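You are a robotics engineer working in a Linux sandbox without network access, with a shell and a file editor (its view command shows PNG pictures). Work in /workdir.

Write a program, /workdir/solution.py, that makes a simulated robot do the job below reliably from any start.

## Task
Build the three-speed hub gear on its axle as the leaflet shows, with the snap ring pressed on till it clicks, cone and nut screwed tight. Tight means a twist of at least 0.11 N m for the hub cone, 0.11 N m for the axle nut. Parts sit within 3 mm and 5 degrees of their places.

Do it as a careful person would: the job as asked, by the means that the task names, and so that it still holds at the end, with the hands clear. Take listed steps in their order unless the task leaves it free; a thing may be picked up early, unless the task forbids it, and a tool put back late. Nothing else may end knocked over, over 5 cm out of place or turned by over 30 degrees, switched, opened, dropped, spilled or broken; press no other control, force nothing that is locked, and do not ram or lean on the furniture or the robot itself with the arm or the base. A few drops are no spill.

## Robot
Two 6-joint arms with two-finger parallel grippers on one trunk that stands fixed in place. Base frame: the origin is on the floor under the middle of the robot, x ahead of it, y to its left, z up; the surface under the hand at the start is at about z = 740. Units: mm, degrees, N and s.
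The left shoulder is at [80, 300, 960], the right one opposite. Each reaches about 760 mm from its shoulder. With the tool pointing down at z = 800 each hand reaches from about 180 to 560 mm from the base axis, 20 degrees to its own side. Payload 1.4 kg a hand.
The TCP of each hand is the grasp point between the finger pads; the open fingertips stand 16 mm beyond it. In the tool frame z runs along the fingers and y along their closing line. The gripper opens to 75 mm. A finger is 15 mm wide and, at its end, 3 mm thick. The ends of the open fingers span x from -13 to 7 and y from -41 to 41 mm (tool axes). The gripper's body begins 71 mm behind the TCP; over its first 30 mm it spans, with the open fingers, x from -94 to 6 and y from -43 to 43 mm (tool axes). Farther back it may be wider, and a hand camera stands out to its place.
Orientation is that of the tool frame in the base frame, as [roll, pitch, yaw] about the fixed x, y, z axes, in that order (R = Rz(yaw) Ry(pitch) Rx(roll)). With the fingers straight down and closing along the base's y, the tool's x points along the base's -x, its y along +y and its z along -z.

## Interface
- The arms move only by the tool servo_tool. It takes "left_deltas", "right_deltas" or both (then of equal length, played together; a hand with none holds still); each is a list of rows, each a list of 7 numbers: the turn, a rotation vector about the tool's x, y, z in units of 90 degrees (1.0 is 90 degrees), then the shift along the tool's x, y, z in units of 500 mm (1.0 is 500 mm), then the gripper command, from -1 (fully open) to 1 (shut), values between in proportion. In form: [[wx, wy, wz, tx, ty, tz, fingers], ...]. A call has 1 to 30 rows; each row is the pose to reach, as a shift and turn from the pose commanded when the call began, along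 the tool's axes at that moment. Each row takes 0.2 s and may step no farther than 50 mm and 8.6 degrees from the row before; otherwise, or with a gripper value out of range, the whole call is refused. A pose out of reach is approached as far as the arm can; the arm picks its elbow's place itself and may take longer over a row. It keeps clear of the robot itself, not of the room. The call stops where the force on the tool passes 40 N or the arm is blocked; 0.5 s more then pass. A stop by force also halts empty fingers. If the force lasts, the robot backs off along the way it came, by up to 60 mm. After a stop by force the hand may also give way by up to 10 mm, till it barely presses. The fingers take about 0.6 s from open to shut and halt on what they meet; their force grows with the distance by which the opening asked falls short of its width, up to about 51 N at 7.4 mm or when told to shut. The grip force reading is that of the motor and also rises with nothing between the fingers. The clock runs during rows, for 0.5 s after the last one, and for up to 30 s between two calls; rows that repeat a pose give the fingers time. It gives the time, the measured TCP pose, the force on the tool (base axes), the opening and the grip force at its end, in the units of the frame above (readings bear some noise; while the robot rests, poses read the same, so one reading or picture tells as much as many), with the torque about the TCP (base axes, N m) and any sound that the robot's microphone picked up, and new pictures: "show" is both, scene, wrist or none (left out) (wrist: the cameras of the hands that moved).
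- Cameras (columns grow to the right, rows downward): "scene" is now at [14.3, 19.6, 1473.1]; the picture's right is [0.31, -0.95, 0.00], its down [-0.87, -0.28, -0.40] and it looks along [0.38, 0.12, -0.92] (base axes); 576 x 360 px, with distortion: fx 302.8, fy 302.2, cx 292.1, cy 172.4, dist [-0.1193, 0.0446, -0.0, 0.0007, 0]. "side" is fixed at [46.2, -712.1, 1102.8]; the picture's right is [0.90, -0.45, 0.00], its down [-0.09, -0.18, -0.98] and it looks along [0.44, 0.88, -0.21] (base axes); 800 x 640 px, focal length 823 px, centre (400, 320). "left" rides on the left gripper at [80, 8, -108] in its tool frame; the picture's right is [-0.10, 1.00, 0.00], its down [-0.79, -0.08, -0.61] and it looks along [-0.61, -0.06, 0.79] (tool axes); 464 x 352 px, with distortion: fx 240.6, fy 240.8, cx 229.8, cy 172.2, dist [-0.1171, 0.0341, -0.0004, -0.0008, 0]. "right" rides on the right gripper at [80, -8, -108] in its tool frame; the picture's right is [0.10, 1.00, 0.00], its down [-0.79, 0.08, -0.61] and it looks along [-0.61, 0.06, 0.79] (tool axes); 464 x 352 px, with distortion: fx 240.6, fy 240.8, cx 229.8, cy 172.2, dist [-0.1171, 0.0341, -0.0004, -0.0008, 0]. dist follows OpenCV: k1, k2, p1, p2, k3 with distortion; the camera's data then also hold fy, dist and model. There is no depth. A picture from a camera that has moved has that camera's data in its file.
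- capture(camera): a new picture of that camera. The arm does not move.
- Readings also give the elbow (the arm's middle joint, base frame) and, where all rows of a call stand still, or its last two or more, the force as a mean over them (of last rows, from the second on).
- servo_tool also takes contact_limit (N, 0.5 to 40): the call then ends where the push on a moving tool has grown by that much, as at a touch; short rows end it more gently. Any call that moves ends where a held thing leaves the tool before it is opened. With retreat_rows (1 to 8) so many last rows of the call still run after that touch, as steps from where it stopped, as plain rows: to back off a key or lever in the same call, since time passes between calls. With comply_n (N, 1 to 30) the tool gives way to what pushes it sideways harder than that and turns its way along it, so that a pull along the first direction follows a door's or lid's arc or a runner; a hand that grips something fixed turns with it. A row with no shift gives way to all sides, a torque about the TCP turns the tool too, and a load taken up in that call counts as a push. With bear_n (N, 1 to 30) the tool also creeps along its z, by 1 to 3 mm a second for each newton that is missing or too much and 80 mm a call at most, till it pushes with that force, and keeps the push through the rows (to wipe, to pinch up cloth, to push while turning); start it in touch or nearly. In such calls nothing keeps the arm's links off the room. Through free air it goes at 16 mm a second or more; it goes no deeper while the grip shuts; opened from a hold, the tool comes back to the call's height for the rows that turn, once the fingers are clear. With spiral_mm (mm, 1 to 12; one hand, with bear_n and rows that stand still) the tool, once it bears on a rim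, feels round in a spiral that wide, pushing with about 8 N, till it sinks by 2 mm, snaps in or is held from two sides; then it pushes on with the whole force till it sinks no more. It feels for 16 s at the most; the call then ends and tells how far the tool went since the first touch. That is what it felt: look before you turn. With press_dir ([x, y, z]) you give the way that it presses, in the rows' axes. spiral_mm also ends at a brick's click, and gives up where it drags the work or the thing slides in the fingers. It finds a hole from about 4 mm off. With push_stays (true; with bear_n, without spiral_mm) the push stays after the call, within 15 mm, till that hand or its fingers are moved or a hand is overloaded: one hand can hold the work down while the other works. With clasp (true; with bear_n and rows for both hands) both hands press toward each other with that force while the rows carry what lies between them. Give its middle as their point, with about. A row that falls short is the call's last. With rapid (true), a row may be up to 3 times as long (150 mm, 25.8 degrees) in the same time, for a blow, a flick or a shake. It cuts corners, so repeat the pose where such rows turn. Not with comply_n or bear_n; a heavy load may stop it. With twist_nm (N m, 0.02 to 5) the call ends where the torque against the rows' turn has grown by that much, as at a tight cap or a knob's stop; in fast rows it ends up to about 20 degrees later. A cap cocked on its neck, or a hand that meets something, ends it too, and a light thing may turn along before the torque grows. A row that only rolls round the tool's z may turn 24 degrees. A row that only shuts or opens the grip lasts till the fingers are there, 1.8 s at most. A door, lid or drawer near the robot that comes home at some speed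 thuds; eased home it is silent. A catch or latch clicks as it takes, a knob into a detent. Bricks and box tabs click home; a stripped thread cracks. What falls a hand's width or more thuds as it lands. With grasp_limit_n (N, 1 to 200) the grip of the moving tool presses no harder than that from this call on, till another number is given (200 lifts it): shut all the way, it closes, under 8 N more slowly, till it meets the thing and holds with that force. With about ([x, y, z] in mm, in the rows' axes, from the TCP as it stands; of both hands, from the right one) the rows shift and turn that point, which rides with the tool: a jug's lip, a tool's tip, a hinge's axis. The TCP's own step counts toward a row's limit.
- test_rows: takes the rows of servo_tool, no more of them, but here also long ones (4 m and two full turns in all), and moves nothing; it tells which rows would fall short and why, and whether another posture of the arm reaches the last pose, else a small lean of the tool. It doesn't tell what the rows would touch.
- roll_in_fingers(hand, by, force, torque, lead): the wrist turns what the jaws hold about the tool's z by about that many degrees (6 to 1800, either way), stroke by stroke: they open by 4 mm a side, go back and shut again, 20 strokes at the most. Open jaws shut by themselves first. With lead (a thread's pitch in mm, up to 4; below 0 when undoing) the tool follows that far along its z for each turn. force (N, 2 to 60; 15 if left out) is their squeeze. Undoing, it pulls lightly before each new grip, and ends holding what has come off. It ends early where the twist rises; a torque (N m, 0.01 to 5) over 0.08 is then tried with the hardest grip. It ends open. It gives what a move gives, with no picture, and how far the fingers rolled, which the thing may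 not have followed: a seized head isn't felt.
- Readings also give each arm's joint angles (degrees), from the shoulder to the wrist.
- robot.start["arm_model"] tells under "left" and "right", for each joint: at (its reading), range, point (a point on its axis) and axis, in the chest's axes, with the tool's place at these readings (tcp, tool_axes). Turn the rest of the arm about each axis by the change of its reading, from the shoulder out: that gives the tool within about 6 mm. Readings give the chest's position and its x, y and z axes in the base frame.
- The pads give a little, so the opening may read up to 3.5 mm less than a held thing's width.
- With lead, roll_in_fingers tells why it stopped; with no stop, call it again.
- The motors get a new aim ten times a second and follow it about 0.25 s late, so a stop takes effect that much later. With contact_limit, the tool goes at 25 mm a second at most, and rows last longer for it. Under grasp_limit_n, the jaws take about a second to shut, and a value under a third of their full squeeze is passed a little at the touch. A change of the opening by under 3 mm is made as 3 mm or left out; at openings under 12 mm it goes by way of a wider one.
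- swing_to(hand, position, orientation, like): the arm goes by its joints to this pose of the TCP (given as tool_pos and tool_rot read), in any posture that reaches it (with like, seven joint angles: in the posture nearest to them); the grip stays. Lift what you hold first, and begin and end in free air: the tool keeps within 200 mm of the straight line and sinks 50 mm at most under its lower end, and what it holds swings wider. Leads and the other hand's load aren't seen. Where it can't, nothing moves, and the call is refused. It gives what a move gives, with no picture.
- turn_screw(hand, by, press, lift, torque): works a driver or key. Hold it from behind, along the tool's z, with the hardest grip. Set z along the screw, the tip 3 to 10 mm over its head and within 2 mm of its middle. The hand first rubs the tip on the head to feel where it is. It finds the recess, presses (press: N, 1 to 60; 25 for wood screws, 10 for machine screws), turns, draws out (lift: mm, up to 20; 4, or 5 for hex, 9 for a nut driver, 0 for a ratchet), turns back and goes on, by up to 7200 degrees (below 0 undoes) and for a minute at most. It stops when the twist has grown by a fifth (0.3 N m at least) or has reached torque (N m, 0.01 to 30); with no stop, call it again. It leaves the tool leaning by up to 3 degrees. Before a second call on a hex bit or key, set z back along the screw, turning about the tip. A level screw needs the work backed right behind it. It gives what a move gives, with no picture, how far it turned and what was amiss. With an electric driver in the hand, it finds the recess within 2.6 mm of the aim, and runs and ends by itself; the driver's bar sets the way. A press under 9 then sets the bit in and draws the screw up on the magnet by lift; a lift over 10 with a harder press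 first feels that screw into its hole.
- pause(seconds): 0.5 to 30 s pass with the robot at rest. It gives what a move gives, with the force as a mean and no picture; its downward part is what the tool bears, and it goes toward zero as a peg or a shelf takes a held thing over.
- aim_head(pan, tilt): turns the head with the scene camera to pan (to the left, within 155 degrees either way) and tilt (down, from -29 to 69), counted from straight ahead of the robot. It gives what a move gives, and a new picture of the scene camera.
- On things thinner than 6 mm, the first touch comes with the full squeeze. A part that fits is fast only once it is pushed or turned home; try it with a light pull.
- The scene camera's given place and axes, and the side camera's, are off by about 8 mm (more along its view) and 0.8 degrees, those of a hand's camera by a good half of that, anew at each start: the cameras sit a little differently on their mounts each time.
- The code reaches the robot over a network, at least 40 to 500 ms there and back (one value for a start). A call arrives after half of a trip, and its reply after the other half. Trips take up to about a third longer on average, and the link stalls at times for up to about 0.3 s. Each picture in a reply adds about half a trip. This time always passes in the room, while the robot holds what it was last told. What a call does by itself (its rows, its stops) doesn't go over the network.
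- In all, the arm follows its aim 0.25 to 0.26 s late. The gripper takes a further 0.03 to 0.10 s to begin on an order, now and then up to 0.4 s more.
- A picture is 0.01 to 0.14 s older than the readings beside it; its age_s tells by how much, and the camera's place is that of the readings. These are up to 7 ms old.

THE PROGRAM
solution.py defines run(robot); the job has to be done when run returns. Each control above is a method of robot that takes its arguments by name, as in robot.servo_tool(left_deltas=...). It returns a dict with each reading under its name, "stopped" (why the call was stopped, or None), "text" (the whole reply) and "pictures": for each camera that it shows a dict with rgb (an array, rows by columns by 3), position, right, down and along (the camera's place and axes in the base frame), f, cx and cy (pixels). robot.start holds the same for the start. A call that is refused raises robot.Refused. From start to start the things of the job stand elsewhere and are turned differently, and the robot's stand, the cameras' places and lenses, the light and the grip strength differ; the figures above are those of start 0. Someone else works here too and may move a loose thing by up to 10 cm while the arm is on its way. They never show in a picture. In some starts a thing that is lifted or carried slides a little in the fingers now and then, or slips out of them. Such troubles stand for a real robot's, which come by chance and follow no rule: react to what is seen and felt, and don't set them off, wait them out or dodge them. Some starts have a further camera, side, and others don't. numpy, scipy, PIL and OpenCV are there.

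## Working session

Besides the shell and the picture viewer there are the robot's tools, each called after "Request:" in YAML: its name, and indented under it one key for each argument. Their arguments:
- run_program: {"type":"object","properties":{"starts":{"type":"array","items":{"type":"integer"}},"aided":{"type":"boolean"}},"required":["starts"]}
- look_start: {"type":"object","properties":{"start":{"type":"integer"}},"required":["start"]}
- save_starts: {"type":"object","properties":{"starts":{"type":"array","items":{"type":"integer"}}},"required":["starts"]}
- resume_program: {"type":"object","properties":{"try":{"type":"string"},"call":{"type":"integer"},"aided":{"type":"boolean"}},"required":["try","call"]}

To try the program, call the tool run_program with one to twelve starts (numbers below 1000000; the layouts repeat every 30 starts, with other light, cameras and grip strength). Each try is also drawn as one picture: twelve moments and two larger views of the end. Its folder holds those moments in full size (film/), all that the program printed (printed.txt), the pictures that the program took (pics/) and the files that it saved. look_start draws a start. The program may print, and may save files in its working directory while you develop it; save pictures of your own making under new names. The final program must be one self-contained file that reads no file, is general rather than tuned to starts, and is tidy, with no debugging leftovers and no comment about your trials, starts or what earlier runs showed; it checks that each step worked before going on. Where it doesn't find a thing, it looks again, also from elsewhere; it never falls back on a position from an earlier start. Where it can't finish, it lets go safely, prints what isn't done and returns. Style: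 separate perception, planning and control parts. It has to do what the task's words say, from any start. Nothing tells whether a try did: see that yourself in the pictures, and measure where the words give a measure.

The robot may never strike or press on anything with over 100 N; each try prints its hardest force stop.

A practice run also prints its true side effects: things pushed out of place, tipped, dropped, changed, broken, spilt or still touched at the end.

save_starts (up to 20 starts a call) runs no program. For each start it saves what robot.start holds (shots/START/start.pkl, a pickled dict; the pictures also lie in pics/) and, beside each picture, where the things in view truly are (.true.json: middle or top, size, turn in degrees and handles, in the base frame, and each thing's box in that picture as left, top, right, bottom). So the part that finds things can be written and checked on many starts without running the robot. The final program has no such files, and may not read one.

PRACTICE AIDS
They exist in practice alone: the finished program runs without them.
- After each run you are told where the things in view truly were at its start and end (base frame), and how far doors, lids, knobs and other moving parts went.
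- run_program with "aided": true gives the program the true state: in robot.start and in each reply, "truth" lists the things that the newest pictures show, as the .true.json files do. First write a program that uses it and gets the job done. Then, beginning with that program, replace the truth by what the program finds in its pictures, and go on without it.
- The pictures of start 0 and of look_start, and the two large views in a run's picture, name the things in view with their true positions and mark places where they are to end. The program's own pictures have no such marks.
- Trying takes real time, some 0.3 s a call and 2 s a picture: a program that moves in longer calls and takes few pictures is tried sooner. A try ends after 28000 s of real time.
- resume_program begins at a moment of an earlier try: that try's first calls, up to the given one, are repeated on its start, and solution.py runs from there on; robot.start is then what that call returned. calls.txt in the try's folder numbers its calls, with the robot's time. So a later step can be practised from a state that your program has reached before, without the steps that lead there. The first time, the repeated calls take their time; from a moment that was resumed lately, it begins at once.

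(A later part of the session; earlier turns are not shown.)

```bash
cd /workdir && cat src/00_head.py src/10_geometry.py src/20_kinematics.py src/30_shapes.py
```

```text
"""Builds the three-speed hub gear on its axle."""

import collections
import functools
import itertools
import math

import cv2
import numpy as np
from scipy.linalg import block_diag
from scipy.spatial import ConvexHull, cKDTree
from scipy.spatial.transform import Rotation

# ---------------------------------------------------------------------------
# Geometry: millimetres and degrees, poses as 4 x 4 matrices
# ---------------------------------------------------------------------------

TABLE = 740.0
UP = np.array([0.0, 0.0, 1.0])


def rot(vector):
    """Rotation matrix of a rotation vector."""
    return cv2.Rodrigues(np.radians(np.asarray(vector, float)))[0]


def rotvec(R):
    """Rotation vector of a rotation matrix."""
    w = np.array([R[2, 1] - R[1, 2], R[0, 2] - R[2, 0], R[1, 0] - R[0, 1]]) / 2
    sine, cosine = np.linalg.norm(w), (np.trace(R) - 1) / 2
    if sine < 1e-4 and cosine < 0:
        return np.degrees(cv2.Rodrigues(R)[0].ravel())
    return np.degrees(w * (np.arctan2(sine, cosine) / sine if sine > 1e-12 else 1))


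def frame(position=(0, 0, 0), R=None):
    T = np.eye(4)
    T[:3, 3] = position
    if R is not None:
        T[:3, :3] = R
    return T


def twist(x):
    """Pose of a shift x[:3] and a rotation vector x[3:]."""
    return frame(x[:3], rot(x[3:6]))


def untwist(T):
    return np.r_[T[:3, 3], rotvec(T[:3, :3])]


def inv(T):
    return frame(-T[:3, :3].T @ T[:3, 3], T[:3, :3].T)


def apply(T, points):
    return np.asarray(points, float) @ T[:3, :3].T + T[:3, 3]


def shifted(T, shift):
    """T moved along the axes of the base frame."""
    return frame(shift) @ T


def raised(T, height):
    return shifted(T, UP * height)


def turned(T, vector, about):
    """T turned by a rotation vector about a point of the base frame."""
    return frame(about, rot(vector)) @ frame(-np.asarray(about, float)) @ T


def between(A, B, part):
    """The pose that lies the given part of the way from A to B."""
    R = A[:3, :3] @ rot(rotvec(A[:3, :3].T @ B[:3, :3]) * part)
    return frame(A[:3, 3] + (B[:3, 3] - A[:3, 3]) * part, R)


def upright(position, yaw=0.0):
    return frame(position, rot(UP * yaw))


def leaning(position, azimuth, pitch):
    """Tool pose with a level closing line, the fingers leaning out by pitch toward azimuth."""
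    return frame(position, rot(UP * azimuth) @ rot((0, -pitch, 0)) @ np.diag([-1.0, 1.0, -1.0]))


def heading(vector):
    return np.degrees(np.arctan2(vector[1], vector[0]))


def direction(azimuth):
    return rot(UP * azimuth)[:, 0]


def yaw_of(T):
    return np.degrees(np.arctan2(T[1, 0] - T[0, 1], T[0, 0] + T[1, 1]))


def tilt_of(T):
    return np.degrees(np.arccos(np.clip(T[2, 2], -1, 1)))


def azimuth_of(tool):
    return heading(tool[:3, 1]) - 90


def wrap(angle, period=360.0):
    return (angle + period / 2) % period - period / 2


def norm(vector):
    return float(np.linalg.norm(vector))


def ngon(radius, corners, phase=0.0, centre=(0, 0)):
    angles = np.radians(phase) + np.arange(corners) * 2 * np.pi / corners
    return np.c_[np.cos(angles), np.sin(angles)] * radius + centre


def rectangle(length, width, centre=(0, 0), yaw=0.0):
    corners = np.array([[1, 1], [-1, 1], [-1, -1], [1, -1]]) * (length / 2, width / 2)
    return corners @ rot(UP * yaw)[:2, :2].T + centre


# ---------------------------------------------------------------------------
# Kinematics
# ---------------------------------------------------------------------------

class Chain:
    """Nominal kinematics of one arm. Joints: swivel, shoulder, elbow, wrist pitch, yaw and roll."""

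    AXES = (2, 1, 1, 1, 0, 2)
    MASSES = np.array([0.0, 1.47, 0.98, 0.47, 0.40, 0.70])

    def __init__(self, model, chest):
        real = [i for i, axis in enumerate(model["axis"]) if norm(axis) > 0.5]
        points = np.array(model["point"])[real] + chest
        axes = np.array(model["axis"])[real]
        tool = frame(np.array(model["tcp"]) + chest, rot(rotvec(np.array(model["tool_axes"]).T)))
        wrist = points[5] + axes[5] * np.dot(points[4] - points[5], axes[5])
        self.base = np.r_[points[0, :2], points[1, 2]]
        self.links = np.zeros((6, 3))
        self.links[0] = self.base
        self.links[1, 0] = norm(points[1] - self.base)
        self.links[2:5, 2] = [norm(points[2] - points[1]), norm(points[3] - points[2]), norm(wrist - points[3])]
        self.tip = -apply(inv(tool), wrist)
        self.centres = np.r_[self.links[1:] / 2, [UP * 0.45 * self.tip[2]]]
        at = self.joints(tool)
        signs = np.sign([np.dot(T[:3, k], a) for T, k, a in zip(self.frames(at), self.AXES, axes)])
        travel = np.array(model["range"])[real] - np.array(model["at"])[real, None]
        self.limits = np.sort(at[:, None] + signs[:, None] * travel, axis=1)
        self.limits[2, 0] = 0.0

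    def frames(self, q):
        """Frames of the six links and of the tool."""
        T, out = np.eye(4), []
        for link, axis, angle in zip(self.links, self.AXES, np.radians(q)):
            i, j = (axis + 1) % 3, (axis + 2) % 3
            step = frame(link)
            step[i, i] = step[j, j] = math.cos(angle)
            step[j, i] = math.sin(angle)
            step[i, j] = -step[j, i]
            T = T @ step
            out.append(T)
        return np.array(out + [T @ frame(self.tip)])

    def tool(self, q):
        return self.frames(q)[6]

    def joints(self, T):
        """Joint angles for a tool pose; out of reach the elbow comes out straight."""
        wrist = T[:3, 3] - T[:3, :3] @ self.tip - self.base
        swivel = math.atan2(wrist[1], wrist[0])
        cos, sin = math.cos(swivel), math.sin(swivel)
        ahead, aside = cos * T[0] + sin * T[1], cos * T[1] - sin * T[0]
        lean = math.atan2(ahead[2], T[2, 2]) % (2 * math.pi)
        upper, fore, hand = self.links[2:5, 2]
        out = math.hypot(wrist[0], wrist[1]) - self.links[1, 0] - hand * math.sin(lean)
        up = wrist[2] - hand * math.cos(lean)
        elbow = math.acos(min(1, max(-1, (out ** 2 + up ** 2 - upper ** 2 - fore ** 2) / (2 * upper * fore))))
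        shoulder = math.atan2(out, up) - math.atan2(fore * math.sin(elbow), upper + fore * math.cos(elbow))
        yaw = -math.asin(min(1, max(-1, aside[2])))
        return np.degrees([swivel, shoulder, elbow, lean - shoulder - elbow, yaw, math.atan2(aside[0], aside[1])])

    def margin(self, q):
        """Degrees between the joints and their nearest limit."""
        return min((q - self.limits[:, 0]).min(), (self.limits[:, 1] - q).min())

    def axes(self, frames):
        return frames[np.arange(6), :3, self.AXES]

    def gravity(self, q):
        """Torque (N m) of the arm's own weight about each joint."""
        frames = self.frames(q)
        centres = np.einsum("nij,nj->ni", frames[:6, :3, :3], self.centres) + frames[:6, :3, 3]
        mass = np.cumsum(self.MASSES[::-1])[::-1]
        moment = np.cumsum((centres * self.MASSES[:, None])[::-1], axis=0)[::-1] - mass[:, None] * frames[:6, :3, 3]
        axes = self.axes(frames)
        return 9.81e-3 * (moment[:, 0] * axes[:, 1] - moment[:, 1] * axes[:, 0])

    def torques(self, q, force, moment=(0, 0, 0)):
        """Joint torques (N m) with which the TCP exerts a force and a moment."""
        frames = self.frames(q)
        levers = (frames[6, :3, 3] - frames[:6, :3, 3]) / 1000
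        return (self.axes(frames) * (np.cross(levers, force) + moment)).sum(1)


# ---------------------------------------------------------------------------
# Models of the things, in their own frames (z up, origin under the middle)
# ---------------------------------------------------------------------------

class Shape:
    """Upright cylinders and convex solids, with sample points on the edges that a camera can see."""

    def __init__(self, spacing=1.5):
        self.spacing = spacing
        self.points = np.zeros((0, 3))
        self.tangents = np.zeros((0, 3))
        self.cylinders = []
        self.solids = []

    def _samples(self, length, least):
        return max(least, round(length / self.spacing))

    def _edge(self, points, tangents):
        self.points = np.r_[self.points, points]
        self.tangents = np.r_[self.tangents, tangents]
        return self

    def line(self, start, end):
        span = np.subtract(end, start)
        n = self._samples(norm(span), 1)
        return self._edge(start + np.outer((np.arange(n) + 0.5) / n, span), np.tile(span / norm(span), (n, 1)))

    def circle(self, radius, z, centre=(0, 0)):
        unit = ngon(1, self._samples(2 * np.pi * radius, 10))
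        return self._edge(np.c_[unit * radius + centre, 0 * unit[:, 0] + z], np.c_[-unit[:, 1], unit[:, 0], 0 * unit[:, 0]])

    def outline(self, corners, z):
        for start, end in zip(corners, np.roll(corners, -1, 0)):
            self.line(np.r_[start, z], np.r_[end, z])
        return self

    def cylinder(self, radius, low, high, centre=(0, 0), rims=(True, True), flanks=True):
        self.cylinders.append((*centre, radius, low, high, self._samples(high - low, 2) if flanks else 0))
        for z, seen in zip((low, high), rims):
            if seen:
                self.circle(radius, z, centre)
        return self

    def solid(self, corners):
        """A convex body that hides things but has no edges of its own."""
        corners = np.asarray(corners, float)
        self.solids.append((np.unique(ConvexHull(corners).equations.round(4), axis=0), corners))
        return self

    def prism(self, corners, low, high):
        self.solid([(*corner, z) for corner in corners for z in (low, high)])
        for corner in corners:
            self.line(np.r_[corner, low], np.r_[corner, high])
        return self.outline(corners, low).outline(corners, high)

    def join(self, other, pose):
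        """Adds another shape that stands upright at the pose."""
        for x, y, radius, low, high, n in other.cylinders:
            self.cylinders.append((*apply(pose, (x, y, 0))[:2], radius, low + pose[2, 3], high + pose[2, 3], n // 2))
        for _, corners in other.solids:
            self.solid(apply(pose, corners))
        some = slice(None, None, round(self.spacing / other.spacing))
        return self._edge(apply(pose, other.points[some]), other.tangents[some] @ pose[:3, :3].T)

    def edges(self, eye):
        """Points and tangents of all edges, with the cylinders' flanks as seen from eye."""
        points, tangents = [self.points], [self.tangents]
        for x, y, radius, low, high, n in self.cylinders:
            toward = math.atan2(eye[1] - y, eye[0] - x)
            spread = math.acos(min(1, radius / max(1e-6, math.hypot(eye[0] - x, eye[1] - y))))
            for angle in (toward + spread, toward - spread):
                foot = (x + radius * math.cos(angle), y + radius * math.sin(angle), low)
                points.append(foot + np.outer((np.arange(n) + 0.5) / max(n, 1), UP * (high - low)))
                tangents.append(np.tile(UP, (n, 1)))
        return np.concatenate(points), np.concatenate(tangents)

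    def hides(self, points, eye, grow):
        """Which of the points the shape, grown by so much, hides from eye."""
        rays, hidden = eye - points, np.zeros(len(points), bool)
        with np.errstate(all="ignore"):
            a = (rays[:, :2] ** 2).sum(1)
            for x, y, radius, low, high, _ in self.cylinders:
                offsets = points[:, :2] - (x, y)
                b = (offsets * rays[:, :2]).sum(1)
                root = np.sqrt(b * b - a * ((offsets ** 2).sum(1) - (radius + grow) ** 2))
                under, over = (low - grow - points[:, 2]) / rays[:, 2], (high + grow - points[:, 2]) / rays[:, 2]
                enter = np.maximum(np.maximum((-b - root) / a, np.minimum(under, over)), 0)
                hidden |= enter < np.minimum(np.minimum((-b + root) / a, np.maximum(under, over)), 1)
            for planes, _ in self.solids:
                slopes = rays @ planes[:, :3].T
                cuts = (grow - planes[:, 3] - points @ planes[:, :3].T) / slopes
                hidden |= np.where(slopes < 0, cuts, 0).max(1, initial=0) < np.where(slopes >= 0, cuts, 1).min(1, initial=1)
        return hidden

    def hulls(self):
        """The corners of each convex body."""
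        rounds = [np.array([(*corner, z) for corner in ngon(radius, 24, 0, (x, y)) for z in (low, high)])
                  for x, y, radius, low, high, _ in self.cylinders]
        return rounds + [corners for _, corners in self.solids]

    def cloud(self):
        """Points all over the surface."""
        points = []
        for corners in self.hulls:
            step = np.clip(np.ptp(corners, axis=0).max() / 20, 2.5, 14)
            for a, b, c in corners[ConvexHull(corners).simplices]:
                n = math.ceil(max(norm(b - a), norm(c - a), norm(c - b)) / step)
                i, j = np.triu_indices(n + 1)
                points.append(a + np.outer(i / n, b - a) + np.outer(1 - j / n, c - a))
        points = np.concatenate(points)
        step = np.clip(np.ptp(points, axis=0).max() / 50, 2, 12)
        return points[np.unique((points / step).round(), axis=0, return_index=True)[1]]
```

```bash
cd /workdir && cat src/32_models.py src/34_parts.py
```

```text
def mirrored(points, opening):
    """Points of one finger (y counted from its pad), placed on both fingers."""
    return [(np.array(points, float) + (0, opening / 2, 0)) * (1, side, 1) for side in (1, -1)]


def finger_outline(opening):
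    """The edges of the fingers that the hand's own camera sees."""
    shape = Shape(2)
    for chain in ([(4.87, 0, 16.45), (4.87, 3.34, 16.45), (5.57, 7.77, -11.25), (5.51, 23.16, -48)],
                  [(5.58, 3.36, -50), (4.87, 0, 16.45), (-5.98, 0, 14.33), (-20.68, 0.5, 0),
                   (-40.42, 1.86, -22), (-56.06, 2.78, -40)]):
        for points in mirrored(chain, opening):
            for start, end in zip(points, points[1:]):
                shape.line(start, end)
    return shape


def box(x, y, z):
    return list(itertools.product(x, y, z))


@functools.lru_cache(maxsize=None)
def hand_shape(opening, with_camera=True):
    """The gripper's bodies in the tool frame."""
    sections = [[(4.9, 0, 16.5), (4.9, 3.3, 16.5), (-6, 0, 14.3), (-6, 3.3, 14.3)],
                [(5.6, 1.4, -11), (5.6, 7.8, -11), (-31, 1.2, -11), (-31, 6, -11)],
                [(5.6, 3.3, -48), (5.6, 23.2, -48), (-64, 3.2, -48), (-64, 20, -48)]]
    shape = Shape()
    for corners in (sections[0] + sections[1], sections[1] + sections[2], box((-92, 6), (3, 24), (-70, -48))):
        for finger in mirrored(corners, opening):
            shape.solid(finger)
    shape.solid(box((-94, 6), (-45, 45), (-130, -56)))
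    if with_camera:
        shape.solid(apply(frame((80, 0, -108), rot((0, -37.7, 0))), box((-22, 22), (-30, 30), (-27, 1))))
        shape.solid(box((-25, 90), (-25, 25), (-140, -115))).solid(box((-78, 35), (-35, 35), (-205, -130)))
    return shape


FINGERTIP = np.array([(4.87, 0, 16.45), (-5.98, 0, 14.33)])
PEDESTAL = Shape().solid(box((-160, 162), (-418, 418), (845, 895)))
FIXTURE = (Shape(2.5).prism(rectangle(64, 96), 0, 7.25).prism(rectangle(39.5, 39.5), 7.25, 28.2)
           .cylinder(12.76, 28.2, 40.8).cylinder(8.6, 40.8, 59).cylinder(8.57, 59, 69.6, rims=(False, True))
           .cylinder(4.67, 69.6, 145, rims=(False, False)).circle(3.66, 146.7))
FIXTURE_PLATE = Shape().solid(box((-32, 32), (-48, 48), (0, 7.25)))
FIXTURE_FITTINGS = Shape().solid(box((-18, 18), (-18, 18), (7, 28))).cylinder(12, 28, 70).cylinder(4.7, 70, 147)
for bolt in rectangle(40.1, 74.3):
    FIXTURE.circle(4.9, 11.45, bolt)
    FIXTURE_FITTINGS.cylinder(4.9, 7.25, 11.45, bolt)


def tube(radius, height, bore, spacing=1.0):
    return Shape(spacing).cylinder(radius, 0, height).circle(bore, height)


PIN_HOLES = ngon(16.05, 3)
PAWL_SLOTS = ngon(17.7, 2, 90)


def cage_shape():
    shape = Shape().cylinder(28, 0, 5).cylinder(23.6, 5, 18).circle(9.1, 18)
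    for hole in PIN_HOLES:
        shape.circle(2.7, 18, hole)
    return shape


def plate_shape():
    shape = tube(22, 5, 5.35, 1.5)
    for hole in PIN_HOLES:
        shape.circle(2.8, 5, hole)
    return shape


def gear_ring_shape():
    shape = Shape().cylinder(28, 0, 33.8).cylinder(24, 33.8, 40).circle(10.9, 40)
    for slot in PAWL_SLOTS:
        shape.outline(rectangle(13.2, 6.1, slot), 40)
    return shape


def sprocket_shape():
    tooth = np.array([(22.9, -3.6), (29.2, -1.6), (29.2, 1.6), (22.9, 3.6)])
    teeth = np.concatenate([tooth @ rot(UP * (7 + k * 360 / 13))[:2, :2].T for k in range(13)])
    return Shape(1.2).cylinder(22.5, 0, 5, rims=(False, False), flanks=False).outline(teeth, 5).circle(18, 5)


def driver_shape():
    return Shape().cylinder(14.3, 0, 10).cylinder(21.5, 10, 14).cylinder(17.6, 14, 28).circle(12.7, 28)


Marks = collections.namedtuple("Marks", "radius width phase")
Marks.__doc__ = "Holes or slots in a part's top: their distance from its axis, and their width and bearing in degrees."
BRASS, DARK, SILVER, BLUE = "brass", "dark", "silver", "blue"


class Kind:
    """A kind of part: its shape, the turn after which it looks the same (0 if round), and its colour."""

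    def __init__(self, name, shape, period, colour, marks=None):
        self.name, self.shape, self.period, self.colour, self.marks = name, shape, period, colour, marks
        corners = np.concatenate(shape.hulls)
        self.height, self.radius = corners[:, 2].max(), np.hypot(*corners[:, :2].T).max()
        self.shows_at = self.height * (0.85 if colour == SILVER else 0.5)


CAGE = Kind("planet cage", cage_shape(), 120, BRASS, Marks(16.05, 18, 0))
PIN = Kind("pinion pin", Shape(1).cylinder(2.5, 0, 27.3, rims=(False, False)).circle(1.8, 28).circle(1.8, 0), 0, SILVER)
PINION = Kind("planet pinion", tube(7.4, 10, 2.5), 0, DARK)
PLATE = Kind("cage plate", plate_shape(), 120, BRASS, Marks(16.05, 18, 0))
CLUTCH = Kind("sliding clutch", tube(8, 19, 5.05).prism(rectangle(24, 6), 0, 4).prism(rectangle(6, 24), 0, 4), 90, DARK)
GEAR_RING = Kind("gear ring", gear_ring_shape(), 180, SILVER, Marks(17.7, 42, 90))
SPRING = Kind("clutch spring", tube(7, 18, 5.2), 0, BLUE)
PAWL = Kind("pawl", Shape(1).prism(rectangle(12, 5), 0, 14), 180, DARK)
BALL_RING = Kind("ball ring", tube(29, 20, 16, 1.5), 0, DARK)
DRIVER = Kind("sprocket driver", driver_shape(), 0, SILVER)
SPROCKET = Kind("sprocket", sprocket_shape(), 360 / 13, DARK)
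SNAP_RING = Kind("snap ring", tube(21.8, 4, 18, 1.5), 0, BLUE)
RACE = Kind("ball race", tube(11.8, 3.5, 5.6), 0, BRASS)
CONE = Kind("hub cone", tube(11.25, 12.4, 4.5), 0, DARK)
NUT = Kind("axle nut", Shape(1).prism(ngon(9.6, 6), 0, 8.8).circle(4.8, 8.8), 60, SILVER)

LOOSE = {CAGE: 1, PINION: 3, CLUTCH: 1, GEAR_RING: 1, SPRING: 1, PAWL: 2, BALL_RING: 1, DRIVER: 1, CONE: 1, NUT: 1}
LYING = {PAWL: 2.5, SPRING: 7.0}
ON_TRAY = [(PIN, upright((-62, 95, 10))), (PIN, upright((-62, 55, 10))), (PIN, upright((-62, 15, 10))),
           (PLATE, upright((-5, 80.2, 20), 40)), (SPROCKET, upright((15.2, -5.2, 20), 10)),
           (SNAP_RING, upright((45.2, -88.5, 20))), (RACE, upright((-17.3, -85.8, 20)))]
TRAY = Shape(2.5).prism(rectangle(164, 240.4), 0, 10).prism(rectangle(28, 230.6, (-62, 0)), 10, 16)
TRAY_FITTINGS = Shape().cylinder(6, 10, 22, (55, 80)).solid(box((-66, -58), (-88, -24), (15, 16)))


def loaded_tray():
    """The tray with the parts that it holds at first."""
    shape = Shape(2.5).join(TRAY, np.eye(4))
    for kind, pose in ON_TRAY:
        shape.join(kind.shape, pose)
    return shape
```

```bash
cd /workdir && cat src/40_vision.py src/42_colour.py src/45_calibration.py
```

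```text
# ---------------------------------------------------------------------------
# Perception: fitting models to pictures
# ---------------------------------------------------------------------------

class View:
    """A picture with its lens, the camera's pose and the robot's own parts that stand in it."""

    def __init__(self, picture, pose, blockers=()):
        self.picture, self.rgb = picture, picture["rgb"]
        self.focal = np.array([picture["f"], picture.get("fy", picture["f"])])
        self.centre = np.array([picture["cx"], picture["cy"]])
        self.distortion = np.array(picture.get("dist", [0] * 5), float)
        self.pose = pose
        self.blockers = list(blockers)
        self.slack = 1.0

    def image(self):
        """The picture with its noise smoothed and its shadows lifted."""
        return cv2.GaussianBlur(255 * (self.rgb.astype(np.float32) / 255) ** 0.8, (0, 0), 0.6)

    def slopes(self):
        return [cv2.Sobel(self.image, -1, dx, 1 - dx) / 8 for dx in (1, 0)]

    def contrast(self):
        return contrast_to_bench(self.rgb)

    def clear(self):
        """The pixels that no part of the robot covers."""
        return ~silhouette(self, self.blockers, 3)

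    def pixels(self, points):
        """Pixels of points given in the camera's frame."""
        depth = np.maximum(points[:, 2], 1)
        x, y = np.clip(points[:, 0] / depth, -3, 3), np.clip(points[:, 1] / depth, -3, 3)
        r2 = x * x + y * y
        k1, k2, p1, p2, k3 = self.distortion
        gain = 1 + r2 * (k1 + r2 * (k2 + r2 * k3))
        return np.c_[x * gain + 2 * p1 * x * y + p2 * (r2 + 2 * x * x),
                     y * gain + p1 * (r2 + 2 * y * y) + 2 * p2 * x * y] * self.focal + self.centre

    def project(self, points):
        return self.pixels(apply(inv(self.pose), np.reshape(points, (-1, 3))))

    def on_level(self, pixels, z):
        """Where the rays through the pixels meet the level z."""
        lens = np.array([[self.focal[0], 0, self.centre[0]], [0, self.focal[1], self.centre[1]], [0, 0, 1]])
        flat = cv2.undistortPoints(np.reshape(pixels, (-1, 1, 2)).astype(float), lens, self.distortion)[:, 0]
        rays = np.c_[flat, np.ones(len(flat))] @ self.pose[:3, :3].T
        return self.pose[:3, 3] + rays * ((z - self.pose[2, 3]) / np.minimum(rays[:, 2:], -1e-3))

    def inside(self, pixels, border=3):
        return ((pixels > border) & (pixels < np.array(self.rgb.shape[1::-1]) - 1 - border)).all(-1)

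    def sees(self, points, others):
        """Which of the points neither the other bodies nor the hands hide."""
        free = np.ones(len(points), bool)
        for shape, pose in (*others, *self.blockers):
            into = inv(pose)
            free[free] = ~shape.hides(apply(into, points[free]), apply(into, self.pose[:3, 3]), 0.4)
        return free

    def edges(self, shape, pose, others=()):
        """The shape's visible edge samples: points, pixels, image normals and weights."""
        to_camera = inv(self.pose) @ pose
        eye = inv(to_camera)[:3, 3]
        points, tangents = shape.edges(eye)
        seen = apply(to_camera, points)
        pixels = self.pixels(seen)
        keep = self.inside(pixels) & (seen[:, 2] > 20) & ~shape.hides(points, eye, -0.2)
        keep[keep] = self.sees(apply(pose, points[keep]), others)
        points, pixels = points[keep], pixels[keep]
        along = self.pixels(apply(to_camera, points + 0.5 * tangents[keep])) - pixels
        length = np.linalg.norm(along, axis=1) + 1e-9
        normals = np.c_[-along[:, 1], along[:, 0]] / length[:, None]
        return points, pixels, normals, np.minimum(1, length * shape.spacing)

    def seek(self, pixels, normals, reach):
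        """Offset along each normal to the likeliest edge in the picture, and how distinct it is (0 to 1)."""
        steps = np.arange(-reach - 1.5, reach + 1.51, 0.5)
        lines = pixels[:, None] + steps[None, :, None] * normals[:, None]
        across = np.c_[normals[:, 1], -normals[:, 0]][:, None]
        profile = sum(sample(self.image, lines + side * across) for side in (-0.8, 0, 0.8)) / 3
        slope = cv2.blur(np.linalg.norm(profile[:, 2:] - profile[:, :-2], axis=2), (3, 1))
        left, middle, right, steps = slope[:, :-2], slope[:, 1:-1], slope[:, 2:], steps[2:-2]
        merit = np.sqrt(middle) * ((middle >= left) & (middle > right)) * np.exp(-(steps / reach) ** 2)
        best = np.arange(len(pixels)), merit.argmax(1)
        bend = np.minimum(left[best] - 2 * middle[best] + right[best], -1e-6)
        offsets = steps[best[1]] + np.clip(0.25 * (left[best] - right[best]) / bend, -0.5, 0.5)
        return offsets, np.clip((middle[best] - 3) / 8, 0, 1) * (merit[best] > 0)

    def gradients(self, pose, points, normals):
        """How far edge samples move along their normals when the shape shifts and turns in its own frame."""
        to_camera = inv(self.pose) @ pose
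        seen = apply(to_camera, points)
        pixels = self.pixels(seen)
        shift = np.array([((self.pixels(seen + 0.05 * axis) - pixels) * normals).sum(1) / 0.05
                          for axis in to_camera[:3, :3].T]).T
        return np.c_[shift, np.radians(np.cross(points, shift))]


def sample(image, pixels):
    pixels = pixels.astype(np.float32)
    return cv2.remap(image, pixels[..., 0], pixels[..., 1], cv2.INTER_LINEAR, borderMode=cv2.BORDER_REPLICATE)


Fit = collections.namedtuple("Fit", "pose score samples information")
EDGE_NOISE = 0.8


def spread(shift, turn, pose=None, about=(0, 0, 0)):
    """Covariance of a pose in its own frame, from deviations along and about the base frame's axes."""
    R = np.eye(3) if pose is None else pose[:3, :3].T
    mix = np.zeros((6, 6))
    mix[:3, :3] = mix[3:, 3:] = R
    mix[:3, 3:] = np.radians(np.cross(about, R.T).T)
    return mix @ np.diag(np.r_[np.ones(3) * shift, np.ones(3) * turn] ** 2) @ mix.T


def solve_edges(rows, prior, state, reach):
    """The step that best closes the offsets of edge samples, its information, and how well each sample then agrees."""
    offsets, weights, distinct, J = rows[:, 0], rows[:, 1], rows[:, 2], rows[:, 3:]
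    step = np.zeros(J.shape[1])
    for scale in reach / np.array([1, 1.7, 2.4, 3]):
        w = weights * distinct / (1 + ((J @ step - offsets) / scale) ** 2) ** 2 / EDGE_NOISE ** 2
        information = J.T @ (J * w[:, None])
        step = np.linalg.solve(information + prior, J.T @ (w * offsets) - prior @ state)
    return step, information, distinct * np.exp(-((J @ step - offsets) / 0.9) ** 2)


def fit(shape, pose, covariance, views, others=(), reaches=(4, 3, 2, 2)):
    """Moves a shape from a first guess till its edges lie on those in the pictures."""
    x = np.zeros(6 + 2 * len(views))
    prior = block_diag(np.linalg.inv(covariance), *[np.eye(2) / view.slack ** 2 for view in views])
    for reach in reaches:
        at, rows = pose @ twist(x), []
        for view, shift in zip(views, np.arange(len(x))[6:].reshape(-1, 2)):
            points, pixels, normals, weights = view.edges(shape, at, others)
            if len(points):
                offsets, distinct = view.seek(pixels + x[shift], normals, reach)
                J = np.zeros((len(points), len(x)))
                J[:, :6], J[:, shift] = view.gradients(at, points, normals), normals
                rows.append(np.c_[offsets, weights, distinct, J])
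        if sum(map(len, rows)) < 6:
            return Fit(pose, 0.0, 0.0, np.zeros((6, 6)))
        rows = np.concatenate(rows)
        step, information, agree = solve_edges(rows, prior, x, reach)
        x += step
    return Fit(pose @ twist(x), float(agree @ rows[:, 1] / rows[:, 1].sum()), float(rows[:, 1].sum()), information[:6, :6])


class Freedom:
    """An unknown small motion, with its covariance in a given frame."""

    def __init__(self, pose, covariance):
        self.pose, self.covariance, self.x = pose, covariance, np.zeros(6)

    @property
    def motion(self):
        return self.pose @ twist(self.x) @ inv(self.pose)

    def effect(self, pose):
        """How a pose that rides along moves, in its own frame, with this motion."""
        T = inv(pose) @ self.pose
        R = T[:3, :3]
        return np.block([[R, np.radians(np.cross(T[:3, 3], R.T).T)], [np.zeros((3, 3)), R]])


class Rider:
    """A shape whose pose depends on unknown motions."""

    def __init__(self, shape, pose, *freedoms):
        self.shape, self.start, self.freedoms = shape, pose, freedoms
        self.score = self.samples = 0.0

    @property
    def pose(self):
        return functools.reduce(np.matmul, [freedom.motion for freedom in self.freedoms] + [self.start])


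def adjust(views, errors, riders, reaches=(5, 4, 3, 2, 2)):
    """Fits the errors of the hands (by body) and the riders' freedoms together to the hands' views."""
    freedoms = list(dict.fromkeys([*errors.values(), *(one for rider in riders for one in rider.freedoms)]))
    prior = block_diag(*[np.linalg.inv(freedom.covariance) for freedom in freedoms])
    for reach in reaches:
        rows, owners = [], []
        for view, (i, rider) in itertools.product([view.update(errors) for view in views], enumerate(riders)):
            others = [(other.shape, other.pose) for other in riders if other is not rider]
            points, pixels, normals, weights = view.edges(rider.shape, rider.pose, others)
            if len(points):
                offsets, distinct = view.seek(pixels, normals, reach)
                effects = [((one in rider.freedoms) - (one is errors[view.own.body])) * one.effect(rider.pose) for one in freedoms]
                rows.append(np.c_[offsets, weights, distinct, view.gradients(rider.pose, points, normals) @ np.hstack(effects)])
                owners += [i] * len(points)
        if not rows:
            return
        rows = np.concatenate(rows)
        step, _, agree = solve_edges(rows, prior, np.concatenate([freedom.x for freedom in freedoms]), reach)
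        for freedom, change in zip(freedoms, step.reshape(-1, 6)):
            freedom.x = freedom.x + change
    for i, rider in enumerate(riders):
        weights = rows[:, 1] * np.equal(owners, i)
        rider.samples, rider.score = weights.sum(), agree @ weights / (weights.sum() + 1e-6)
    for view in views:
        view.update(errors)


def match(view, shape, pose, span, others=(), step=1.5):
    """The shift in the picture, of span pixels at most, that best lays the shape's edges on the picture's."""
    _, pixels, normals, weights = view.edges(shape, pose, others)
    if len(pixels) < 6:
        return np.zeros(2), 0.0
    few = slice(None, None, 1 + len(pixels) // 200)
    pixels, normals, weights = pixels[few], normals[few], weights[few]
    steps = np.arange(-math.ceil(span / step), math.ceil(span / step) + 1) * step
    shifts = np.stack(np.meshgrid(steps, steps), -1).reshape(-1, 1, 2)
    right, down = (sample(slope, pixels + shifts) for slope in view.slopes)
    across = np.linalg.norm(right * normals[:, :1] + down * normals[:, 1:], axis=2)
    along = np.linalg.norm(right * normals[:, 1:] - down * normals[:, :1], axis=2)
    merit = ((across - along) / (across + along + 6)) @ weights / weights.sum()
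    return shifts[merit.argmax(), 0], float(merit.max())


def by_marks(kind, pose, views, others=(), span=180):
    """The pose turned about its axis, by span at most, so that the holes in its top lie on the dark marks seen there."""
    radius, width, phase = kind.marks
    rings = [np.c_[ngon(radius + offset, 360, phase), np.full(360, kind.height + 0.5)] for offset in (-1, 0, 1)]
    points, inner = apply(pose, np.concatenate(rings)) - 0.5 * UP, np.abs(wrap(np.arange(360))) < width / 2
    around = ~inner & (np.abs(wrap(np.arange(360))) < width / 2 + 12)
    contrast, weight = np.zeros(360), np.zeros(360)
    for view in views:
        pixels = view.project(points)
        seen = (view.inside(pixels) & view.sees(points + 0.5 * UP, others)).reshape(3, 360).all(0)
        light = np.log(sample(view.image, pixels[None])[0].sum(1) + 30).reshape(3, 360).mean(0)
        (inside, share), (outside, rest) = ([circular(values, window) for values in (light * seen, seen)] for window in (inner, around))
        trust = (share > 0.8) * (rest > 0.45) / norm(pose[:3, 3] - view.pose[:3, 3])
        contrast += trust * (outside / (rest + 1e-6) - inside / (share + 1e-6))
        weight += trust
    period = round(kind.period)
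    merit = contrast.reshape(-1, period).sum(0) / (weight.reshape(-1, period).sum(0) + 1e-3)
    turns = wrap(np.arange(period), period)
    best = np.argmax(np.where(np.abs(turns) <= span, merit, -9))
    near = np.abs(wrap(turns - turns[best], period)) < 8
    top = np.maximum(merit - 0.7 * merit[best], 0) * near
    if merit[best] <= 0:
        return pose, 0.0
    return pose @ upright((0, 0, 0), turns[best] + wrap(turns - turns[best], period) @ top / top.sum()), float(merit[best])


def circular(values, window):
    """The mean of values round a circle under a window, for each turn of the window."""
    return np.fft.irfft(np.fft.rfft(values) * np.fft.rfft(window / window.sum()))


def slid(view, pose, shift):
    """The pose moved along its level so that it appears shifted by so many pixels."""
    return frame(view.on_level(view.project(pose[:3, 3]) + shift, pose[2, 3])[0], pose[:3, :3])


def tints(rgb):
    """Log ratios of red and of blue to green, and the log of green."""
    logs = np.log(cv2.GaussianBlur(rgb.astype(np.float32), (0, 0), 0.8) + 8)
    return np.dstack([logs[..., 0] - logs[..., 1], logs[..., 2] - logs[..., 1], logs[..., 1]])


def contrast_to_bench(rgb):
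    """The tints of a picture less those of the green bench round about."""
    tint = tints(rgb)
    green = (tint[..., :2].max(2) < -0.02) & (tint[..., :2].sum(2) < -0.17) & (tint[..., 2] > 4.3)
    if green.sum() < 500:
        return tint - np.float32([-0.2, -0.17, 4.95])
    usual = np.median(tint[green], axis=0)
    plain = (np.abs(tint - usual) < (0.09, 0.09, 0.6)).all(2).astype(np.float32)[..., None]
    small = cv2.resize(np.dstack([tint * plain, plain]), None, fx=0.125, fy=0.125, interpolation=cv2.INTER_AREA)
    small = cv2.GaussianBlur(small, (0, 0), 2.5) + np.r_[usual, 1].astype(np.float32) * 0.002
    return tint - cv2.resize(small[..., :3] / small[..., 3:], rgb.shape[1::-1])


def stands_out(contrast):
    """How surely (0 to 1) each pixel shows something other than the bench."""
    hue = np.hypot(contrast[..., 0], contrast[..., 1])
    return np.clip(np.maximum(hue / 0.26, np.abs(contrast[..., 2] + 0.1) / 0.8), 0, 1)


def silhouette(view, things, grow=0):
    """Mask of the pixels that the shapes cover."""
    mask = np.zeros(view.rgb.shape[:2], np.uint8)
    for shape, pose in things:
        for corners in shape.hulls:
            seen = apply(inv(view.pose) @ pose, corners)
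            seen = seen[(seen[:, 2] > 5) & (np.abs(seen[:, :2]).max(1) < 2.5 * seen[:, 2])]
            if len(seen) > 2:
                cv2.fillConvexPoly(mask, cv2.convexHull((view.pixels(seen) * 16).round().astype(np.int32)), 1, shift=4)
    return cv2.dilate(mask, np.ones((2 * grow + 1,) * 2, np.uint8)) > 0


def blobs(mask, least):
    """The pixels of each patch of a mask."""
    count, labels, stats, _ = cv2.connectedComponentsWithStats(mask.astype(np.uint8))
    for label in range(1, count):
        left, top, width, height, area = stats[label]
        if area >= least:
            yield np.argwhere(labels[top:top + height, left:left + width] == label)[:, ::-1] + (left, top)


# ---------------------------------------------------------------------------
# Perception: where the hands and their cameras truly are
# ---------------------------------------------------------------------------

BACKLASH = np.array([0.11, 0.05, 0.04, 0.06, 0.08, 0.07])
Posture = collections.namedtuple("Posture", "joints play")
Posture.__doc__ = "Joint readings, and where (-1 to 1) each motor stands within its backlash."
Stance = collections.namedtuple("Stance", "body posture opening")
Sighting = collections.namedtuple("Sighting", "body posture landmark seen weight")


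class HandView(View):
    """A picture by a hand's camera, with the stances of that hand and of the other."""

    def __init__(self, picture, own, other):
        super().__init__(picture, np.eye(4))
        self.own, self.other = own, other
        self.update()

    def update(self, errors=None):
        """Places the camera and the hands by the newest calibration, and by the errors found beyond it."""
        hands = self.own, self.other
        tools = [(errors[hand.body].motion if errors else np.eye(4)) @ hand.body.tool(hand.posture) for hand in hands]
        self.pose = tools[0] @ self.own.body.mount
        self.blockers = [(hand_shape(round(hand.opening), hand is self.other), tool) for hand, tool in zip(hands, tools)]
        return self


class Body:
    """One arm as it truly is: joint offsets, sag, backlash, and the camera's seat on the hand."""

    EXPECTED = np.array([[0] * 6, [0, 0.1, 0.1, 0.4, 0.4, 0.4], -BACKLASH, [0] * 6], float).ravel()
    DEVIATION = np.array([[1.5, 1.5, 2, 3, 3, 3], [0.01, 0.1, 0.1, 0.4, 0.4, 0.4], [0.04] * 6,
                          [2, 2, 2, 0.5, 0.5, 0.5]]).ravel()

    def __init__(self, chain, mount):
        self.chain = chain
        self.mount = mount
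        self.errors = self.EXPECTED.copy()

    def _terms(self, posture):
        return np.array([np.ones(6), self.chain.gravity(posture.joints), posture.play])

    def _bend(self, posture):
        return (self._terms(posture) * self.errors[:18].reshape(3, 6)).sum(0)

    def tool_at(self, joints):
        return self.tool(Posture(joints, np.zeros(6)))

    def tool(self, posture):
        return self.chain.tool(posture.joints + self._bend(posture)) @ twist(self.errors[18:])

    def camera(self, posture):
        return self.tool(posture) @ self.mount

    def joints(self, tool):
        """The joint readings at which the tool truly has this pose, with each joint amid its backlash."""
        true = self.chain.joints(tool @ inv(twist(self.errors[18:])))
        return true - self._bend(Posture(true - self.errors[:6], np.zeros(6)))

    def sensitivity(self, posture, pose):
        """How a pose that rides with the hand moves, in its own frame, with each error."""
        frames = self.chain.frames(posture.joints + self._bend(posture))
        axes = np.r_[self.chain.axes(frames), frames[6, :3, :3].T]
        pivots = frames[[0, 1, 2, 3, 4, 5, 6, 6, 6], :3, 3]
        R = pose[:3, :3]
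        turns = np.c_[np.radians(np.cross(axes, pose[:3, 3] - pivots)) @ R, axes @ R].T
        shifts = np.c_[axes[6:] @ R, np.zeros((3, 3))].T
        return np.hstack([turns[:, :6] * term for term in self._terms(posture)] + [shifts, turns[:, 6:]])

    def find_mount(self, pictures, opening):
        """Fits the camera's seat on the hand to the fingers in its pictures."""
        fingers = finger_outline(opening)
        views = [View(picture, self.mount) for picture in pictures]
        for view in views:
            view.slack = 0.05
        fits = []
        for depth in range(-18, 19, 6):
            guess = frame(self.mount[:3, 2] * depth)
            shift = np.median([match(view, fingers, guess, 33, step=2)[0] for view in views], axis=0)
            guess = shifted(guess, self.mount[:3, :2] @ shift * (norm(self.mount[:3, 3]) + depth) / views[0].focal[0])
            fits.append(fit(fingers, guess, spread(5, 0.5, about=self.mount[:3, 3]), views, reaches=(8, 6, 4, 3, 2, 2)))
        found = max(fits, key=lambda found: found.score)
        self.mount = inv(found.pose) @ self.mount
        return found.score


class Calibration:
    """Adjusts the arms' errors and the places of landmarks on the table to all sightings."""

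    UNMODELLED = np.diag([0.4] * 3 + [0.1] * 3) ** 2

    def __init__(self, bodies):
        self.bodies = bodies
        self.places = {}
        self.sightings = []

    def add(self, view, landmark, found):
        """Takes in a fit of a landmark to one view."""
        self.places.setdefault(landmark, upright((*found.pose[:2, 3], TABLE), yaw_of(found.pose)))
        noise = np.linalg.inv(found.information / 3 + 1e-4 * np.eye(6)) + self.UNMODELLED
        weight = np.linalg.cholesky(np.linalg.inv(noise)).T
        self.sightings.append(Sighting(*view.own[:2], landmark, inv(view.pose) @ found.pose, weight))

    def solve(self, rounds=3, settled=True):
        size, names = len(Body.EXPECTED), list(self.places)
        first = size * len(self.bodies)
        prior = np.r_[np.tile(Body.DEVIATION, len(self.bodies)), np.full(3 * len(names), 100.0)] ** -2
        for _ in range(rounds):
            state = np.concatenate([body.errors - Body.EXPECTED for body in self.bodies] + [np.zeros(3 * len(names))])
            normal, pull = np.diag(prior), -prior * state
            for body, posture, landmark, seen, weight in self.sightings:
                pose, J = body.camera(posture) @ seen, np.zeros((6, len(prior)))
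                J[:, size * self.bodies.index(body) + np.arange(size)] = body.sensitivity(posture, pose)
                J[[0, 1, 5], first + 3 * names.index(landmark) + np.arange(3)] = -1
                misfit, J = weight @ untwist(inv(self.places[landmark]) @ pose), weight @ J
                trust = 1 / (1 + (norm(misfit) / 5) ** 2) if settled else min(1, 3 / max(norm(misfit), 1e-6))
                normal += trust * J.T @ J
                pull -= trust * J.T @ misfit
            step = np.linalg.solve(normal, pull)
            for body, change in zip(self.bodies, step[:first].reshape(-1, size)):
                body.errors += change
            for name, (x, y, yaw) in zip(names, step[first:].reshape(-1, 3)):
                self.places[name] = self.places[name] @ upright((x, y, 0), yaw)
```

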